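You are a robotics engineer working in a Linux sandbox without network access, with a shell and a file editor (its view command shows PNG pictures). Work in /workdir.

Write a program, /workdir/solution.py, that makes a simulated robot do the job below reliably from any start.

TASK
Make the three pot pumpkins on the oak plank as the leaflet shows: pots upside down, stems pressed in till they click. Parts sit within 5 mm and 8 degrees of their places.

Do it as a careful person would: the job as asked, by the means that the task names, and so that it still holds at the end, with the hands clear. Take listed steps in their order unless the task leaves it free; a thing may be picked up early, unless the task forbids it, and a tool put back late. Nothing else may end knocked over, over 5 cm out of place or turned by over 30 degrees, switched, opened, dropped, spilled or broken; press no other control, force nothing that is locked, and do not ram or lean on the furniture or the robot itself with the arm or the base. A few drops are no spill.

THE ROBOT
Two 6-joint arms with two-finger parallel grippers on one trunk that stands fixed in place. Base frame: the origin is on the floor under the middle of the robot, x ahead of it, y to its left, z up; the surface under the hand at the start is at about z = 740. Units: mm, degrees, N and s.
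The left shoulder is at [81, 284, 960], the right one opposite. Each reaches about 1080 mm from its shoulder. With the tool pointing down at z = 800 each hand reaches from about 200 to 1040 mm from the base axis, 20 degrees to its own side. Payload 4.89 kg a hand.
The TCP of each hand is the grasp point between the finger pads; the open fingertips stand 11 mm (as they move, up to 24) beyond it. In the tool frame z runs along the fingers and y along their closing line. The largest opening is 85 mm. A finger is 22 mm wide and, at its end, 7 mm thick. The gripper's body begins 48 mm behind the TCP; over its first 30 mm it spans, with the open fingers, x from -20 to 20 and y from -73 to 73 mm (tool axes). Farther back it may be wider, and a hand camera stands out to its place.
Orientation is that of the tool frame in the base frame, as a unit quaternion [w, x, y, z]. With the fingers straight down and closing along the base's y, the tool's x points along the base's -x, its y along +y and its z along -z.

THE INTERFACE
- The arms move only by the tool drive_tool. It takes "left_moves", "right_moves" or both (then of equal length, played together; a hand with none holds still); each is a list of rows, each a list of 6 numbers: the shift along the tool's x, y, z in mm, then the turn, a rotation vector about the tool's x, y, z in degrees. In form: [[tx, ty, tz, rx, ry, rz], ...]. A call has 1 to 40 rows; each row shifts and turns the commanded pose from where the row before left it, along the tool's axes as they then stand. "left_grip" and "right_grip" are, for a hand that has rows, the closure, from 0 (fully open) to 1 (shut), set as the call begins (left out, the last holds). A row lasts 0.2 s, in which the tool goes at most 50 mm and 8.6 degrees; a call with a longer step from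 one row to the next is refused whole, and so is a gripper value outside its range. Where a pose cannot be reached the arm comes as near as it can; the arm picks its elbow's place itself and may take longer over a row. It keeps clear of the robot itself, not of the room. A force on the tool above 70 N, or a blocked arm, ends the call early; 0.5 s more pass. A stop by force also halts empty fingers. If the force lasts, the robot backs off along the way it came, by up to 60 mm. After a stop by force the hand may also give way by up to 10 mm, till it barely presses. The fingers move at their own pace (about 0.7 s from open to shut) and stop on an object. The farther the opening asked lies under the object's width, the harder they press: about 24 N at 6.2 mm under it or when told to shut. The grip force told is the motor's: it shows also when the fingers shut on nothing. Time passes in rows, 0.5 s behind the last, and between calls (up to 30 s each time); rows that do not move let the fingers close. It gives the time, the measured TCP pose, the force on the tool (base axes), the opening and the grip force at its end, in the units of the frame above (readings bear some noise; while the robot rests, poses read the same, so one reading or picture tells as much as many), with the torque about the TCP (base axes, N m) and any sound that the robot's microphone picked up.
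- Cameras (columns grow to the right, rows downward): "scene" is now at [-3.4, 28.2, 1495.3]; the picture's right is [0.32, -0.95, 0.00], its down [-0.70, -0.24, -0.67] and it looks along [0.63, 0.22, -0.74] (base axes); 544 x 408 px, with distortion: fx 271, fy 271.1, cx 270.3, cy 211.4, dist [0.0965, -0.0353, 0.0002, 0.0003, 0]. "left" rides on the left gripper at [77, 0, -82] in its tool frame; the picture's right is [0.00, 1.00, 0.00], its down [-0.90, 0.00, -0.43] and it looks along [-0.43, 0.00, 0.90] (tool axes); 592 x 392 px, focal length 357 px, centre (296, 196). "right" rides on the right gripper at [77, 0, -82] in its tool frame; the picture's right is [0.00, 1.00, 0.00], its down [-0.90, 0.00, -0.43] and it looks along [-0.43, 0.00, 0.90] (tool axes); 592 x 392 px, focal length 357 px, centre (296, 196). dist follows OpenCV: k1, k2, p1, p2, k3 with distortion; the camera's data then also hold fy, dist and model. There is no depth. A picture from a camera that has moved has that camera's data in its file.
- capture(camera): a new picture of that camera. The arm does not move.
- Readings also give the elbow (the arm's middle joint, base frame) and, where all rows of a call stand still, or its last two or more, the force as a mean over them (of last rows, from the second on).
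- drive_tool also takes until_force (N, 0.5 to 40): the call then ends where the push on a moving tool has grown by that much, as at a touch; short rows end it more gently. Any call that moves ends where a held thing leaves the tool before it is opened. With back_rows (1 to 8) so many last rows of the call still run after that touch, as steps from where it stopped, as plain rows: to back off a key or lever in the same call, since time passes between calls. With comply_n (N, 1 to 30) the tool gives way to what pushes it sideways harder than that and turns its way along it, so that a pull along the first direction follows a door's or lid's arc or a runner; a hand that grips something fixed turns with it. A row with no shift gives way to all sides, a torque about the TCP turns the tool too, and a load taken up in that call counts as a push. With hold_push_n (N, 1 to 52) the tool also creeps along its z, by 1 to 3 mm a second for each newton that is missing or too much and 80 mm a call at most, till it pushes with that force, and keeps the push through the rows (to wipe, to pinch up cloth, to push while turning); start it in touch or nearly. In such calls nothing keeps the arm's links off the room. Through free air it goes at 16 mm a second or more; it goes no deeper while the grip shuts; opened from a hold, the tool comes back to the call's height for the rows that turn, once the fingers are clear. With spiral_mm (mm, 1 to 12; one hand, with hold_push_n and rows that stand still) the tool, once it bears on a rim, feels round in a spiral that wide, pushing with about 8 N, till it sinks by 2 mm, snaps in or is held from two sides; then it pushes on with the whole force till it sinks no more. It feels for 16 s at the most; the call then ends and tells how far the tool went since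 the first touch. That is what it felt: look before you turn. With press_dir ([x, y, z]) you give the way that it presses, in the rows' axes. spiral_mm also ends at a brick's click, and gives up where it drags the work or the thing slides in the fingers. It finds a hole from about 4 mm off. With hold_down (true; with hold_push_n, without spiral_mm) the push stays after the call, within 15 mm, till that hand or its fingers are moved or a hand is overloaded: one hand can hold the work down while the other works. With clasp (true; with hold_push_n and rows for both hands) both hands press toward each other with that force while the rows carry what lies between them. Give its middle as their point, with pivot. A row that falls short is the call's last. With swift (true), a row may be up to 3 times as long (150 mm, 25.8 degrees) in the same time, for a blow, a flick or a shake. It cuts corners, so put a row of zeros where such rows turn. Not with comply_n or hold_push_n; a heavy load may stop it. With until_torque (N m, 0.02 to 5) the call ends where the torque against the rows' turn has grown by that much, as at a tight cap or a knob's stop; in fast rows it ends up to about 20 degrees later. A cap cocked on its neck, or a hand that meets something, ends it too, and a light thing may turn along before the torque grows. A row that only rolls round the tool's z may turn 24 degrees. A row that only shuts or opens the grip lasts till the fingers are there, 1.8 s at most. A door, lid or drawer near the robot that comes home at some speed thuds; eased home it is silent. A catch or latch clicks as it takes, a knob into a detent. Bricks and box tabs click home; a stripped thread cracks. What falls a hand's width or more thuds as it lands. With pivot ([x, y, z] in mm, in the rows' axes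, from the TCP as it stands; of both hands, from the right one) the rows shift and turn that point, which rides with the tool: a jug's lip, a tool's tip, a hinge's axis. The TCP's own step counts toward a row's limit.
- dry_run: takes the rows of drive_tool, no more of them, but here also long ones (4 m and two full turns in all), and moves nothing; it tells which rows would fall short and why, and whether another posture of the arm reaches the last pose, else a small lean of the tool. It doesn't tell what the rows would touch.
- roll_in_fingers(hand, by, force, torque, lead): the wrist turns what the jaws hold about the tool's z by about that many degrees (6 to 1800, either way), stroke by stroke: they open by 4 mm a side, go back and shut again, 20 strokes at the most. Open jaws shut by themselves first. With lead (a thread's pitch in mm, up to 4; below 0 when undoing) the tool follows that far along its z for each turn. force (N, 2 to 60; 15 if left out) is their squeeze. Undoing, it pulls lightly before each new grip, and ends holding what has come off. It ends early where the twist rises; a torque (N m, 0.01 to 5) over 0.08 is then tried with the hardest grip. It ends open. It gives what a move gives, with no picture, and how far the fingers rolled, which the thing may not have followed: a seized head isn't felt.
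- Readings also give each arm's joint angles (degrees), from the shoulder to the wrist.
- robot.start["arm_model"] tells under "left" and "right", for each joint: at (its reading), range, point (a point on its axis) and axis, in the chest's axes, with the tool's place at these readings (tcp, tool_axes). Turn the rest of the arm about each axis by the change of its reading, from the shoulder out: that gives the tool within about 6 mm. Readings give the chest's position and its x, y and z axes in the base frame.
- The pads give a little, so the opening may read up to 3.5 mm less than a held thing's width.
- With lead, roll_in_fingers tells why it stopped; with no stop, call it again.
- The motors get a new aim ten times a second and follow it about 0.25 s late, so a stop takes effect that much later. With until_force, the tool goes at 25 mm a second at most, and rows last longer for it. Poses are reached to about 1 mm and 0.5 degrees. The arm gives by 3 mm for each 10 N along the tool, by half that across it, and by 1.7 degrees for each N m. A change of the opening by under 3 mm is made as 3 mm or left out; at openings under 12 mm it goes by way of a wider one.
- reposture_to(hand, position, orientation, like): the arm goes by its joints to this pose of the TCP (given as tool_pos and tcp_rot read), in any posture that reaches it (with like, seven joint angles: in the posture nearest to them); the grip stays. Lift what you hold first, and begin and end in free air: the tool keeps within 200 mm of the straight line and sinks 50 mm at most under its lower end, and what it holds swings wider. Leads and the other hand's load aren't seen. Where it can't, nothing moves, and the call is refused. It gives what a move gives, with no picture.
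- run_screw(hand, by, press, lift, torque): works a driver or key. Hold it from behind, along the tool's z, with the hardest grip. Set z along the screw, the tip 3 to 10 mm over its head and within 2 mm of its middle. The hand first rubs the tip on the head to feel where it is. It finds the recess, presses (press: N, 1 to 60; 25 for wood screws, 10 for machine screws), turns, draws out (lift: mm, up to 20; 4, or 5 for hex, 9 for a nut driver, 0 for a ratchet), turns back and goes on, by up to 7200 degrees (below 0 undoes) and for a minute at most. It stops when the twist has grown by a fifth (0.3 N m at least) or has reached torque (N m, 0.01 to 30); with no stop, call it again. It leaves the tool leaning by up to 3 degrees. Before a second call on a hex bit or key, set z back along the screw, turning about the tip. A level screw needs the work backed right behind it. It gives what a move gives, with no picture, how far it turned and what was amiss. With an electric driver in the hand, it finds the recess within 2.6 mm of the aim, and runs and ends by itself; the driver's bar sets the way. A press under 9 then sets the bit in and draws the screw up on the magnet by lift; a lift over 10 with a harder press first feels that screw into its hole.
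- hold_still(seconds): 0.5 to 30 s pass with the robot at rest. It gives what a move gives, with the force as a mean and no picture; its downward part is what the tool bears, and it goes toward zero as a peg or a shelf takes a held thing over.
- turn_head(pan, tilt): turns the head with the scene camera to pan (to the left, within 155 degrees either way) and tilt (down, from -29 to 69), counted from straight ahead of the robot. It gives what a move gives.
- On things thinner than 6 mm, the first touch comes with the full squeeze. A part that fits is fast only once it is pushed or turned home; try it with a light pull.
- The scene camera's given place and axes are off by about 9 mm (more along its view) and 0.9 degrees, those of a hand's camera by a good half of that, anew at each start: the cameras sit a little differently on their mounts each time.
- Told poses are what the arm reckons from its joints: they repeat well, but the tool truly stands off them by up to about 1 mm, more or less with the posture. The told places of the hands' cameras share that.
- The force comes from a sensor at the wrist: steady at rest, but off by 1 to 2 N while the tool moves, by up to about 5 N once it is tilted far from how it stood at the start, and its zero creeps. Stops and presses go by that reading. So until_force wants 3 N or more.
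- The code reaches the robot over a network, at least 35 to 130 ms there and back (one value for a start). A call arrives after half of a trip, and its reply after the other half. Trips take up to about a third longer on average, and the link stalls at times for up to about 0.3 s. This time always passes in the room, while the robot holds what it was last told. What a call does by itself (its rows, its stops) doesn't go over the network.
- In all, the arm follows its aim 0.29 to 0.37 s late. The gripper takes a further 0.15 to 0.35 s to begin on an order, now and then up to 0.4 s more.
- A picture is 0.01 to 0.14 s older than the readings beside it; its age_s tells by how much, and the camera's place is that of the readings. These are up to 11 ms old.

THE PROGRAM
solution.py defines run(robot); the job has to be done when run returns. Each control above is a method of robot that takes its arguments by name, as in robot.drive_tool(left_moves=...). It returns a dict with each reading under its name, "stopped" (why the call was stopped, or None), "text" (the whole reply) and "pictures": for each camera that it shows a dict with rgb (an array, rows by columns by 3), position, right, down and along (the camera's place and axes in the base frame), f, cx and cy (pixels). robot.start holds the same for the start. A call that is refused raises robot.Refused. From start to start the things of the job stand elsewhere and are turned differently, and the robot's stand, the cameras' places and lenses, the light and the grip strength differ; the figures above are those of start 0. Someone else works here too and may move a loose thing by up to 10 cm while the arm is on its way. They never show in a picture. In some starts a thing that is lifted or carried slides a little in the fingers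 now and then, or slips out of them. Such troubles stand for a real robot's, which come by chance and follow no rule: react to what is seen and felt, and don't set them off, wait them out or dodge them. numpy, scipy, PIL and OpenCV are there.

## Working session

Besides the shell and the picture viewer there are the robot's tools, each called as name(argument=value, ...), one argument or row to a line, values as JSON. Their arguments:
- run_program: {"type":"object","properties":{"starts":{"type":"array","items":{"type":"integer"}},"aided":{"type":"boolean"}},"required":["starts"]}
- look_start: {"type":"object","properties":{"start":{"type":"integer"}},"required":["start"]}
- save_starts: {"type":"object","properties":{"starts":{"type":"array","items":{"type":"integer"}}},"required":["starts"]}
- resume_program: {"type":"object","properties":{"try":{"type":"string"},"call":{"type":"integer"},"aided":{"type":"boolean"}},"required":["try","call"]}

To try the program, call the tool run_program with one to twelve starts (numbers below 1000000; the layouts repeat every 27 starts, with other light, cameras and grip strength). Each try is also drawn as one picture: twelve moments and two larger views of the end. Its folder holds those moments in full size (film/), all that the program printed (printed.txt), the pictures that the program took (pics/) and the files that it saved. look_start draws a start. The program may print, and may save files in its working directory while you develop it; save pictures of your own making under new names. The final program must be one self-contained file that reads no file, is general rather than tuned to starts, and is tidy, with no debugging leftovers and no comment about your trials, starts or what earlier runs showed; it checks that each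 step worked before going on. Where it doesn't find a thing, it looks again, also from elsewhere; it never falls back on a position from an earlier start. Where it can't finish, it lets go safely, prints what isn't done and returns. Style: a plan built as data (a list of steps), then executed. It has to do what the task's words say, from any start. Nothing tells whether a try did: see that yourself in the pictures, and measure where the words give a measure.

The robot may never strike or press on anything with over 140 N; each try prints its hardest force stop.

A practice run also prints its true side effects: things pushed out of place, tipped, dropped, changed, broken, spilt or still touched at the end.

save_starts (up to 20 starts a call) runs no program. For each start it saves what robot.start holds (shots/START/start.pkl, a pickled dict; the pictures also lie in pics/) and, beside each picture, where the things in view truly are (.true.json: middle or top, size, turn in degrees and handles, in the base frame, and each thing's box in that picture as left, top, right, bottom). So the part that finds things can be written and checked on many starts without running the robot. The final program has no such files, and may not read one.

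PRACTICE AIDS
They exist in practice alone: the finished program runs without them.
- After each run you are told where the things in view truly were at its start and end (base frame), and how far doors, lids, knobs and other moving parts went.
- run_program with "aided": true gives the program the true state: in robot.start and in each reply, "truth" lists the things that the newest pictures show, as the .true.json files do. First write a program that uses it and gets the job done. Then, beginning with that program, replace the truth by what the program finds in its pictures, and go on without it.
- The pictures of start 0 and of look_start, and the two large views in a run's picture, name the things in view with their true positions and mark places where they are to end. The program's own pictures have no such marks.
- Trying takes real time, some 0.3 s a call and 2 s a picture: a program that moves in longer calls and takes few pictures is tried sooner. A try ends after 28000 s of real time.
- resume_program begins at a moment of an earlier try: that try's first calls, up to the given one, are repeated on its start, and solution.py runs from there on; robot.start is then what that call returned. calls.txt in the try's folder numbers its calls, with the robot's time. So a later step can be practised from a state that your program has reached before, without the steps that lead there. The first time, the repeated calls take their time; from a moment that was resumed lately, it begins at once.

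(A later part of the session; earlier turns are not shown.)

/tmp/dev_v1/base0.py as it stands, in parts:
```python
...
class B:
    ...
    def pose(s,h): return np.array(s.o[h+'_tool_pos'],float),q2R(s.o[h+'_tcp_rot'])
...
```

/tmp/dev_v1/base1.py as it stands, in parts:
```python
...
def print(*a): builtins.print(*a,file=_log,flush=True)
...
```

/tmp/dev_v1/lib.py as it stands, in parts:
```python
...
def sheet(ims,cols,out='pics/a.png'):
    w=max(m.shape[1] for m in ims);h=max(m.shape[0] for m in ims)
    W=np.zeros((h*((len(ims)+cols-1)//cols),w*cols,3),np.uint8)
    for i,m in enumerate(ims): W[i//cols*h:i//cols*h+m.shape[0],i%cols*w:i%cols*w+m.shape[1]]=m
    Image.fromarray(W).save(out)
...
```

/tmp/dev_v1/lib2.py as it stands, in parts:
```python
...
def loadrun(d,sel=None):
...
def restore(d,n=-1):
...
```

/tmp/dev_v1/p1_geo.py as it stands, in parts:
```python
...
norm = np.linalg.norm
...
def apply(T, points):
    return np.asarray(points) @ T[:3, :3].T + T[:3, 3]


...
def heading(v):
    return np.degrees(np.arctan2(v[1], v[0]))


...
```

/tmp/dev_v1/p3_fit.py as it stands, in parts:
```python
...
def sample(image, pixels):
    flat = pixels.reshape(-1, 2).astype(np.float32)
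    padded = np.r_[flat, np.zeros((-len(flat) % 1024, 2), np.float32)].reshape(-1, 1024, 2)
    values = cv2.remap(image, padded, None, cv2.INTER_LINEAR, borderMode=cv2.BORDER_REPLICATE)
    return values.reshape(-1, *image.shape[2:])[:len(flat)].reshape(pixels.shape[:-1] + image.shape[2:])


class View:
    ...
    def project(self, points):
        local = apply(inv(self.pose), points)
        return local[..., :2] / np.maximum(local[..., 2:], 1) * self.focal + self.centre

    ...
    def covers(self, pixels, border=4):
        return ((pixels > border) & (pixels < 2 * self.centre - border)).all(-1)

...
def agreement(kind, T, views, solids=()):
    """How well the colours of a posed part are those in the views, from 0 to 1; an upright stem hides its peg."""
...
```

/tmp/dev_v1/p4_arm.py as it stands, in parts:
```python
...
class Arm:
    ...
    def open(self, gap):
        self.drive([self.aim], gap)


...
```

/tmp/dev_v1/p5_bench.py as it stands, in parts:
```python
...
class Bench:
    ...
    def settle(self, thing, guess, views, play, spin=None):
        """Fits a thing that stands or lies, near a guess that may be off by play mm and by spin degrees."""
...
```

```bash
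cd /workdir && grep -n -B14 -A14 "green leaf met" runs/025_start134/log.txt | cut -c1-210 | head -60; echo; grep -vE "^  (d|v)|^    try" runs/025_start122/log.txt | sed -n 18,75p | cut -c1-200
```

```text
433-plan green leaf 185 4 [(0, 'L', 184, 0, 0.0, 7.6, 1), (10, 'L', 184, 0, 0.7, 7.6, 1), (10, 'L', 33, 0, 0.1, 8.3, 15), (145, 'L', 33, 0, 0.1, 4.2, 15)]
434-  d264 t=701.8 l n=25 to [ 752.5 -145.9  815.9] err [ 0.3 -0.4 -0.5] F [0.1, 0.2, -0.1] gap 54.0 22.4 {}  
435-  v89 call 265 real 1747
436-hold green leaf m=0.65 e=0.73 n=123 at [ 758.5 -153.6  804.8] tilt 8 yaw 35 change [ 2.1  0.5 -3.  -0.6 -8.3  9.8]
437-plan green leaf 185 2 [(0, 'L', 184, 0, 0.0, 4.5, 7), (146, 'L', 184, 0, 2.5, 0.8, 7)]
438-  d266 t=706.6 l n=16 to [865.7 289.9 891.7] err [ 0.4  1.3 -1.5] F [0.5, -0.3, 0.2] gap 54.0 22.7 {}  
439-  d267 t=708.6 l n=6 to [975.7 290.  891.7] err [-0.  -0.9 -0.3] F [-0.1, 0.3, 0.3] gap 54.0 22.2 {}  
440-  v90 call 268 real 1756
441-hold green leaf m=0.64 e=0.74 n=122 at [985.1 283.7 882.5] tilt 0 yaw 60 change [ 0.1  0.5 -0.3  0.3  0.3  0.1]
442-confirm large pot m=0.55 e=0.62 n=155 at [998.5 278.1 800.3] tilt 0 yaw -105
443-  d269 t=709.8 l n=1 to [976.2 290.8 889.7] err [ 0.3  0.2 -0.3] F [0.0, -0.2, 0.0] gap 54.0 22.6 {}  
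444-  d270 t=713.1 l n=13 to [976.2 290.8 861.2] err [-0.1 -0.5  4.4] F [0.6, -0.6, 0.7] gap 54.0 22.8 {'force': 4.5} stopped in row 13 (left hand): the force on the tool changed by as much as was asked; the  
445-lowered green leaf 3.9 [0. 0. 0.]
446-  d271 t=714.9 l n=5 to [976.2 290.8 891.7] err [-1.  -0.5 -0.1] F [0.7, -0.1, 0.1] gap 54.0 22.1 {}  
447:mishap in hand: the green leaf met something on its way down
448-plan green leaf 185 2 [(0, 'L', 184, 0, 0.0, 4.0, 7), (9, 'L', 184, 0, 0.0, 8.7, 7)]
449-  d272 t=719.7 l n=17 to [ 756.9 -140.   812.3] err [-0.3 -0.1 -1.3] F [0.8, 0.2, -0.1] gap 54.0 22.0 {}  
450-  v91 call 273 real 1770
451-hold green leaf m=0.64 e=0.71 n=122 at [ 762.3 -149.4  802. ] tilt 0 yaw 30 change [ 0.1 -0.1  0.1  0.1 -0.2  0.2]
452-confirm board m=0.43 e=0.55 n=96 at [829.9 187.9 755.8] tilt 0 yaw -90
453-  d274 t=720.9 l n=1 to [ 756.7 -139.9  810.8] err [0.  0.  0.2] F [0.6, 0.0, 0.0] gap 54.0 22.3 {}  
454-  d275 t=724.2 l n=13 to [ 756.7 -139.9  782.3] err [ 0.3 -0.2  0.2] F [0.6, 0.1, 1.0] gap 54.0 22.5 {'force': 4.5}  
455-lowered green leaf -0.3 [0. 0. 0.]
456-  d276 t=725.7 l n=1 to [ 756.7 -139.9  782.3] err [ 0.3 -0.2  0.2] F [0.5, 0.2, 0.7] gap 72.8 0.0 {'_grip': 0.15}  
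457-  d277 t=727.9 l n=7 to [ 752.5 -134.   836.9] err [0.6 0.3 0.2] F [0.5, -0.4, -0.1] gap 72.8 0.1 {}  
458-  d278 t=732.9 l n=21 to [ 500.  560. 1120.] err [ 0.   1.  -0.5] F [0.4, -0.3, 0.6] gap 85.2 0.2 {'_grip': 0.0}  
459-  d279 t=736.7 r n=15 to [ 761.  -147.   877.8] err [0.1 0.6 0.3] F [0.1, 0.0, -0.6] gap 85.2 0.0 {'_grip': 0.0}  
460-  v92 call 280 real 1789
461-  d281 t=741.0 r n=17 to [ 761.  -151.5  877.8] err [ 0.6  0.3 -0.2] F [0.1, 0.0, -0.5] gap 85.2 0.1 {'_grip': 0.0}  

stock knob stem m=0.52 e=0.65 n=508 at [ 644.8 -217.7  752.3] tilt 77 yaw 100
search birch stem m=0.16 e=0.28 n=98 at [1160.5  119.5  753.9] tilt 88 yaw -119
search birch stem m=0.31 e=0.41 n=148 at [1109.1  238.3  756.5] tilt 99 yaw -86
measure birch stem m=0.00 e=0.00 n=0 at [1109.1  238.3  755.8] tilt 99 yaw -86
search near birch stem m=0.00 e=0.00 n=0
measure birch stem m=0.00 e=0.00 n=0 at [1109.1  238.3  755.8] tilt 99 yaw -86
search near birch stem m=0.00 e=0.00 n=0
search birch stem m=0.25 e=0.32 n=147 at [1019.6  100.9  754.2] tilt 73 yaw -61
measure birch stem m=0.16 e=0.21 n=477 at [1014.5  101.7  758. ] tilt 68 yaw -59
search near birch stem m=0.15 e=0.29 n=630 at [1064.4  166.7  753.7] tilt 98 yaw -18
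measure birch stem m=0.15 e=0.21 n=473 at [1014.8  102.4  757.4] tilt 72 yaw -30
search near birch stem m=0.15 e=0.27 n=643 at [1065.5  171.4  754.9] tilt 91 yaw -32
search birch stem m=0.23 e=0.37 n=322 at [1106.5  126.   749.3] tilt 85 yaw -85
measure birch stem m=0.00 e=0.00 n=0 at [1106.5  126.   749.3] tilt 85 yaw -85
search near birch stem m=0.00 e=0.00 n=0
measure birch stem m=0.00 e=0.00 n=0 at [1106.5  126.   749.3] tilt 85 yaw -85
search near birch stem m=0.00 e=0.00 n=0
search birch stem m=0.18 e=0.25 n=307 at [1119.2   97.2  748.6] tilt 98 yaw -83
search birch stem m=0.11 e=0.17 n=174 at [1017.9 -203.9  749.5] tilt 88 yaw -109
search birch stem m=0.13 e=0.33 n=164 at [1078.4  458.7  752.1] tilt 73 yaw 159
search birch stem m=0.24 e=0.41 n=167 at [1044.8  226.5  749.3] tilt 111 yaw 55
measure birch stem m=0.04 e=0.18 n=656 at [1043.   225.8  754.6] tilt 112 yaw 58
search near birch stem m=0.13 e=0.23 n=587 at [1111.5  250.9  750. ] tilt 98 yaw 85
measure birch stem m=0.05 e=0.19 n=639 at [1042.6  224.9  753.8] tilt 114 yaw -71
search near birch stem m=0.12 e=0.21 n=592 at [1119.   247.   749.3] tilt 91 yaw -60
search birch stem m=0.40 e=0.55 n=333 at [ 874.4 -291.7  749. ] tilt 86 yaw -118
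measure birch stem m=0.32 e=0.46 n=627 at [ 876.8 -292.5  749. ] tilt 87 yaw -123
STEP Step(picture=2, action='set_down', part='large pot', boss=0, turn=0) call 119
measure plank m=0.52 e=0.56 n=573 at [948.5 130.  752.1] tilt 0 yaw -90
plan large pot 50 42 [(0, 'L', 1, 0, 0.1, 7.2, 12), (9, 'L', 1, 0, 2.1, 6.1, 63), (9, 'L', 26, 0, 1.7, 5.0, 65), (126, 'L', 26, 0, 1.3, 5.0, 40)]
confirm large pot m=0.43 e=0.68 n=230 at [762.3 499.1 790.5] tilt 180 yaw -88
hold large pot m=0.48 e=0.71 n=142 at [761.  499.7 823.3] tilt 177 yaw -88 change [-0.4 -0.2  0.4 -3.6 -0.  -0. ]
plan large pot 51 39 [(0, 'L', 50, 0, 0.0, 6.0, 8), (8, 'L', 50, 0, 1.8, 6.0, 67), (8, 'L', 32, 0, 1.3, 5.0, 57), (125, 'L', 32, 0, 2.2, 5.0, 50)]
hold large pot m=0.48 e=0.60 n=141 at [727.1 494.3 816.4] tilt 105 yaw -24 change [-0.3 -0.5 -0.1 -0.2 -0.  -0. ]
confirm board m=0.19 e=0.77 n=25 at [772.5 164.5 755.2] tilt 0 yaw -88
lowered large pot 1.0 [0. 0. 0.]
measure large pot m=0.59 e=0.72 n=413 at [728.9 492.3 786.6] tilt 105 yaw -24
sits? large pot [-232.8 -243.7   39.8] 105.5 0
plan large pot 50 14 [(0, 'L', 32, 0, 1.3, 5.0, 57), (126, 'L', 32, 0, 2.2, 5.0, 50)]
confirm large pot m=0.60 e=0.70 n=218 at [729.3 493.  786.7] tilt 106 yaw -23
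hold large pot m=0.60 e=0.72 n=134 at [728.9 493.4 817.3] tilt 106 yaw -23 change [ 0.2  0.6  0.3 -0.1 -0.2  0.3]
plan large pot 51 2 [(0, 'L', 50, 0, 0.0, 4.6, 57), (126, 'L', 50, 0, 2.2, 4.6, 50)]
hold large pot m=0.59 e=0.66 n=134 at [948.7 227.6 828.5] tilt 0 yaw 180 change [-0.6 -0.3 -0.1  0.1  0.3 -0.2]
confirm plank m=0.47 e=0.50 n=109 at [947.4 130.4 752.5] tilt 0 yaw -90
lowered large pot 0.6 [0. 0. 0.]
measure large pot m=0.58 e=0.66 n=504 at [947.4 228.3 799.2] tilt 0 yaw 180
sits? large pot [ 0.1 -0.3  0.2] 0.0 0
STEP Step(picture=2, action='set_down', part='middle pot', boss=1, turn=0) call 160
measure plank m=0.53 e=0.58 n=414 at [946.7 130.  752.1] tilt 0 yaw -90
plan middle pot 50 28 [(0, 'L', 1, 0, 0.1, 7.1, 13), (8, 'L', 1, 0, 1.6, 7.1, 63), (8, 'L', 39, 0, 1.7, 8.4, 45), (334, 'L', 39, 0, 1.4, 8.8, 60)]
confirm middle pot m=0.43 e=0.68 n=194 at [765.3 389.2 784.5] tilt 180 yaw -88
hold middle pot m=0.44 e=0.74 n=131 at [765.  389.3 815.9] tilt 178 yaw -88 change [ 0.3  0.1  0.1 -1.8 -0.3 -0.1]
plan middle pot 51 28 [(0, 'L', 50, 0, 0.0, 5.9, 10), (8, 'L', 50, 0, 1.7, 5.9, 66), (8, 'L', 39, 0, 1.7, 5.8, 45), (335, 'L', 39, 0, 1.4, 8.8, 60)]
hold middle pot m=0.44 e=0.62 n=122 at [727.1 494.  810.9] tilt 105 yaw -28 change [-0.8 -0.7  0.5 -0.3 -0.  -0. ]
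confirm board m=0.16 e=0.77 n=21 at [772.5 164.6 755.2] tilt 0 yaw -88
lowered middle pot 0.1 [0. 0. 0.]
measure middle pot m=0.57 e=0.70 n=344 at [727.2 492.2 781. ] tilt 105 yaw -28
sits? middle pot [-347.  -241.1   32.3] 105.0 0
```

```bash
cd /workdir && grep -n -E "stock|calibrated|^    try" runs/025_start122/log.txt | sed -n 14,50p | cut -c1-160; grep -B12 "measure birch stem m=0.32" runs/025_start122/log.txt | cut -c1-120; cat dev/lv.sh; cat dev/ov.py | head -30; grep -h "stock birch" runs/019*/log.txt runs/025*/log.txt | cut -c1-100
```

```text
20:    try 0.62 [939.7 129.2 752.6] 0.28 510
21:    try 0.61 [949.9 130.4 752.6] 0.2 505
22:    try 0.61 [939.9 130.4 752.6] 0.23 515
41:calibrated left [-5.8 -0.7 -2.   0.1 -0.1  0.3] 591 0.24
59:calibrated right [-1.1 -2.7 -2.  -0.8  0.1 -0.2] 1160 0.24
60:stock board m=0.47 e=0.49 n=3586 at [772.8 164.9 755.3] tilt 0 yaw -88
61:stock plank m=0.48 e=0.52 n=1995 at [947.  129.8 752.1] tilt 0 yaw -90
62:stock large pot m=0.50 e=0.70 n=254 at [762.  499.4 790.3] tilt 180 yaw -88
63:stock middle pot m=0.52 e=0.71 n=328 at [765.2 389.4 784.6] tilt 180 yaw -88
64:stock little pot m=0.48 e=0.64 n=802 at [768.  292.5 778.6] tilt 180 yaw -88
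65:stock first collar m=0.48 e=0.49 n=1092 at [727.8  78.5 761.2] tilt 0 yaw -87
66:stock second collar m=0.43 e=0.44 n=1634 at [730.8 -11.5 761.1] tilt 0 yaw -88
67:stock third collar m=0.49 e=0.50 n=1445 at [ 734.7 -101.4  760.9] tilt 0 yaw -88
68:stock green leaf m=0.52 e=0.59 n=1181 at [824.5  81.4 766.1] tilt 0 yaw -88
69:stock yellow leaf m=0.49 e=0.58 n=1327 at [827.2  -8.5 766. ] tilt 0 yaw -88
70:stock red leaf m=0.48 e=0.60 n=1537 at [831.5 -98.5 766. ] tilt 0 yaw -88
71:    try 0.44 [ 880.1 -288.7  751.5] 0.21 832
72:    try 0.41 [764.8 -28.5 760.4] 0.02 830
73:    try 0.39 [ 883.1 -294.7  751.5] 0.15 800
74:    try 0.39 [983.4 211.5 772.8] 0.14 157
75:    try 0.38 [686.4 195.7 760.3] 0.02 30
76:    try 0.38 [889.5  60.8 767. ] 0.06 447
77:    try 0.38 [ 897.8 -122.6  751.5] 0.14 1225
78:    try 0.38 [989.4 214.5 769.1] 0.16 163
79:stock birch stem m=0.22 e=0.42 n=849 at [ 876.7 -292.3  749.2] tilt 85 yaw -99
80:    try 0.72 [ 887.4 -151.5  750.5] 0.55 968
81:    try 0.68 [ 884.4 -148.5  755.3] 0.44 926
82:    try 0.66 [ 884.4 -151.5  755.4] 0.55 966
83:    try 0.65 [ 891.8 -149.6  750.5] 0.55 968
84:    try 0.64 [ 879.8 -149.6  759.2] 0.34 837
85:    try 0.64 [ 891.8 -152.6  750.5] 0.55 968
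86:    try 0.63 [ 890.8 -175.5  767.1] 0.15 689
87:    try 0.63 [ 887.4 -151.5  750.5] 0.44 927
88:stock cork stem m=0.55 e=0.60 n=968 at [ 890.  -150.9  751. ] tilt 91 yaw 104
89:    try 0.73 [ 643.5 -215.2  752.2] 0.52 508
90:    try 0.58 [ 646.5 -218.2  752.2] 0.52 504
91:    try 0.5 [ 640.5 -218.2  752.2] 0.52 509
    try 0.4 [ 876.1 -294.8  751.5] 0.22 302
    try 0.4 [ 882.1 -282.8  751.5] 0.14 335
search birch stem m=0.40 e=0.55 n=333 at [ 874.4 -291.7  749. ] tilt 86 yaw -118
  d111 t=516.4 l n=23 to [ 500.  560. 1120.] err [-3.3 -1.1 -1.7] F [0.0, 0.0, 0.9] gap 85.1 0.1 {'_grip': 0.0}  
  d112 t=521.0 r n=19 to [ 873.7 -292.3  846.3] err [-1.1 -0.1 -1.7] F [1.4, -0.2, -0.1] gap 85.1 0.0 {'_grip': 0.0}  
  v52 call 113 real 1613
  d114 t=524.6 r n=14 to [ 875.3 -292.3  846.3] err [-0.   0.1 -0.5] F [0.6, -0.5, -0.4] gap 85.1 0.0 {'_grip': 0.0}  
  v53 call 115 real 1618
  d116 t=528.2 r n=14 to [ 875.3 -290.6  846.3] err [-0.4 -0.4 -0.2] F [-0.7, 0.8, -0.2] gap 85.1 0.0 {'_grip': 0.0}  
  v54 call 117 real 1623
  d118 t=531.9 r n=14 to [ 873.7 -290.6  846.3] err [ 0.8  0.1 -0.5] F [-1.2, -0.4, 0.3] gap 85.1 0.1 {'_grip': 0.0}  
  v55 call 119 real 1628
measure birch stem m=0.32 e=0.46 n=627 at [ 876.8 -292.5  749. ] tilt 87 yaw -123
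#!/bin/bash
# lv.sh run start firstview lastview [d]
sed -n "/^  v$3 /,/^  v$(($4+1)) /p" /workdir/runs/$1_start$2/log.txt | grep -v "^    try" | if [ "$5" = d ]; then cat; else grep -v "^  d[0-9]" ; fi | awk '/^  v[0-9]/{v=$1;next}{print (v?v" ":"")$0; v=""}' | sed -E 's/np.float64//g; s/ +/ /g; s/\[ /[/g; s/ \]/]/g; s/true tilt/T/; s/stopped in row/STOP/; s/the force on the tool changed by as much.*//; s/'"'"'//g' | cut -c1-170
# ov.py run:start:view:thing ...  overlay of the believed pose (held or placed)
exec(open('dev/lib2.py').read())
import sys
ims=[]; full='-f' in sys.argv
for a in sys.argv[1:]:
    if a[0]=='-': continue
    run,st,n,k=a.split(':'); b,arm,v=restore(f'runs/{run}_start{st}',int(n)); th=[t for t in b.things.values() if t.name.startswith(k)][0]
    T=v.tool@arm.grip if arm.held is th else th.pose
    sol=b.placed(th)+([(arm.held.shape,v.tool@arm.grip)] if arm.held not in (None,th) else [])
    if T is None: im=v.rgb.copy()
    elif full:
        im=v.rgb.copy()
        for p in v.outline(th.shape,T,sol,4)[1]: cv2.circle(im,tuple(np.int32(p*16)),14,(0,255,255),-1,cv2.LINE_AA,4)
    else: im=overlay(v,[(th.shape,T)],size=400,pad=30,solids=sol,step=2.5)
    if T is not None:
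        print(a,'agree',round(agreement(th.kind,T,[v],sol),2),[(c,len(ch),round(float(norm(np.median(ch,0))),2),round(heading(np.median(ch,0)))) for c,p in th.kind.colours for ch in [sample(v.tints[...,:2].copy(),v.project(apply(T,p)))[v.sees(apply(T,p),sol)]] if len(ch)])
    cv2.putText(im,a,(4,14),0,.45,(255,0,255)); ims.append(im)
sheet(ims,2 if full else 3)
stock birch stem m=0.50 e=0.55 n=1006 at [ 753.5 -182.4  749.8] tilt 96 yaw -56
stock birch stem m=0.40 e=0.48 n=992 at [ 834.8 -176.4  749.8] tilt 89 yaw 86
stock birch stem m=0.49 e=0.55 n=944 at [666.3 -99.7 748.8] tilt 87 yaw 25
stock birch stem m=0.45 e=0.54 n=917 at [ 765.  -243.2  749.3] tilt 87 yaw 46
stock birch stem m=0.46 e=0.57 n=1029 at [ 682.4 -179.5  749.4] tilt 88 yaw -51
stock birch stem m=0.43 e=0.66 n=696 at [588.1 -38.7 749.1] tilt 92 yaw -108
stock birch stem m=0.48 e=0.57 n=1062 at [ 754.8 -206.6  748.9] tilt 86 yaw -85
stock birch stem m=0.14 e=0.28 n=1089 at [718.2  20.  764.4] tilt 87 yaw 150
stock birch stem m=0.34 e=0.58 n=850 at [ 874.4 -292.3  749. ] tilt 86 yaw -76
stock birch stem m=0.46 e=0.58 n=991 at [ 878.  -297.5  749.7] tilt 89 yaw 16
stock birch stem m=0.40 e=0.46 n=874 at [ 680.1 -315.4  749.5] tilt 94 yaw 103
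stock birch stem m=0.40 e=0.49 n=944 at [ 573.9 -355.4  749.5] tilt 90 yaw -107
stock birch stem m=0.42 e=0.51 n=1059 at [ 760.  -154.2  748.8] tilt 88 yaw -15
stock birch stem m=0.48 e=0.54 n=893 at [ 626.7 -246.6  750. ] tilt 94 yaw 92
stock birch stem m=0.50 e=0.59 n=861 at [ 729.1 -338.9  748.9] tilt 87 yaw 69
stock birch stem m=0.49 e=0.54 n=1032 at [ 752.8 -182.   749.8] tilt 95 yaw -56
stock birch stem m=0.38 e=0.44 n=1086 at [ 835.2 -175.7  749.7] tilt 89 yaw 86
stock birch stem m=0.48 e=0.53 n=946 at [ 665.  -100.   748.5] tilt 87 yaw 24
stock birch stem m=0.41 e=0.63 n=634 at [589.6 -38.2 750.3] tilt 92 yaw -108
stock birch stem m=0.22 e=0.42 n=849 at [ 876.7 -292.3  749.2] tilt 85 yaw -99
stock birch stem m=0.43 e=0.56 n=882 at [ 878.7 -297.7  749.9] tilt 89 yaw 15
stock birch stem m=0.39 e=0.45 n=977 at [ 679.3 -315.8  750.3] tilt 93 yaw 100
stock birch stem m=0.38 e=0.46 n=756 at [ 705.4 -100.8  749.8] tilt 94 yaw -148
stock birch stem m=0.50 e=0.54 n=1050 at [905.4 -88.8 756.4] tilt 91 yaw -152
```

```bash
cd /workdir && export OMP_NUM_THREADS=1 && python3 - <<'E'
exec(open('dev/lib2.py').read())
def note(*a): pass
d='runs/025_start122'
b,arm,v=restore(d,56); t=b.things['birch stem']; print(t.pose.round(2), arm.cast)
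V,_=loadrun(d,[11,12,13,14,15,16,17,52,53,54,55]); ims=[]
for n,v in V.items():
    if not v.covers(v.project(t.middle)): continue
    c=v.project(t.middle).astype(int); r=45 if n<50 else 80
    im=cv2.resize(cv2.getRectSubPix(v.rgb,(2*r,2*r),tuple(map(float,c))),(400,400),interpolation=cv2.INTER_CUBIC)
    cv2.putText(im,str(n),(4,14),0,.5,(255,0,255)); ims.append(im)
    print(n,round(agreement(t.kind,t.pose,[v]),2),round(b.settle(t,t.pose,[v],1).edges,2),[(c,len(ch),round(float(norm(np.median(ch,0))),2),round(heading(np.median(ch,0)))) for c,p in t.kind.colours for ch in [sample(v.tints[...,:2].copy(),v.project(apply(t.pose,p)))]])
sheet(ims,4)
E
grep -n "def sheet" -A6 dev/lib.py; grep -E "birch" runs/025_start122/log.txt | tail -16 | cut -c1-150
```

```text
[[  -0.16    0.65    0.74  868.54]
 [  -0.26    0.7    -0.67 -284.58]
 [  -0.95   -0.3     0.05  749.59]
 [   0.      0.      0.      1.  ]] [0.05 0.03]
12 0.15 0.43 [('beech', 3, 0.17, 107), ('bark', 12, 0.08, 130)]
13 0.15 0.49 [('beech', 3, 0.14, 112), ('bark', 12, 0.05, 172)]
14 0.53 0.39 [('beech', 3, 0.25, 96), ('bark', 12, 0.1, 112)]
15 0.3 0.41 [('beech', 3, 0.2, 101), ('bark', 12, 0.12, 89)]
52 0.78 0.45 [('beech', 3, 0.31, 74), ('bark', 12, 0.16, 73)]
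53 0.26 0.49 [('beech', 3, 0.17, 108), ('bark', 12, 0.08, 124)]
54 0.4 0.46 [('beech', 3, 0.2, 105), ('bark', 12, 0.1, 116)]
55 0.38 0.51 [('beech', 3, 0.19, 105), ('bark', 12, 0.12, 81)]
19:def sheet(ims,cols,out='pics/a.png'):
20-    w=max(m.shape[1] for m in ims);h=max(m.shape[0] for m in ims)
21-    W=np.zeros((h*((len(ims)+cols-1)//cols),w*cols,3),np.uint8)
22-    for i,m in enumerate(ims): W[i//cols*h:i//cols*h+m.shape[0],i%cols*w:i%cols*w+m.shape[1]]=m
23-    Image.fromarray(W).save(out)
24-def rect(v,O,U,V,u0,u1,v0,v1,s,grid=5):
25-    u,w=np.meshgrid(u0+(np.arange((u1-u0)*s)+.5)/s,v1-(np.arange((v1-v0)*s)+.5)/s)
confirm birch stem m=0.39 e=0.50 n=159 at [ 876.7 -292.3  749.5] tilt 88 yaw -125
hold birch stem m=0.55 e=0.58 n=121 at [ 877.8 -291.2  778.9] tilt 88 yaw -124 change [-0.1  0.   0.2  2.3 -0.3 -0.8]
plan birch stem 954 20 [(0, 'R', 953, np.float64(0.4), 0.0, 3.3, 13), (14, 'R', 953, np.float64(0.4), 2.3, 6.6, 75), (14, 'L', 398, np.float64(0.9), 0
hold birch stem m=0.46 e=0.57 n=110 at [ 724.7 -185.4  812.2] tilt 0 yaw 108 change [-0.7  1.3 -0.2  0.8  0.5  0.1]
lowered birch stem 0.5 [0. 0. 0.]
measure birch stem m=0.41 e=0.53 n=477 at [ 724.4 -185.7  783.5] tilt 0 yaw 107
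sits? birch stem [ 414.8 -222.3  -77.6] 0.0 163.5
plan birch stem 953 2 [(0, 'L', 398, np.float64(0.9), 0.1, 5.9, 15), (325, 'L', 398, np.float64(0.9), 1.0, 5.9, 15)]
confirm birch stem m=0.64 e=0.65 n=116 at [ 723.3 -185.2  783.5] tilt 0 yaw 107
hold birch stem m=0.60 e=0.64 n=96 at [ 723.  -185.6  812.5] tilt 1 yaw 108 change [-0.4 -0.3  0.7 -0.3  0.8 -1. ]
plan birch stem 954 2 [(0, 'L', 953, np.float64(0.9), 0.0, 6.2, 14), (325, 'L', 953, np.float64(0.9), 1.2, 6.2, 14)]
hold birch stem m=0.57 e=0.68 n=104 at [945.8 226.2 890.5] tilt 0 yaw -90 change [-0.5 -0.5 -0.2 -0.1  0.   0. ]
lowered birch stem 2.8 [0. 0. 0.]
pressed birch stem True [-1.3 -0.5 16.3] 1.4
measure birch stem m=0.63 e=0.63 n=440 at [947.3 226.7 863.2] tilt 0 yaw -90
sits? birch stem [ 0.5 -0.1  2.3] 0.1 0.3
```

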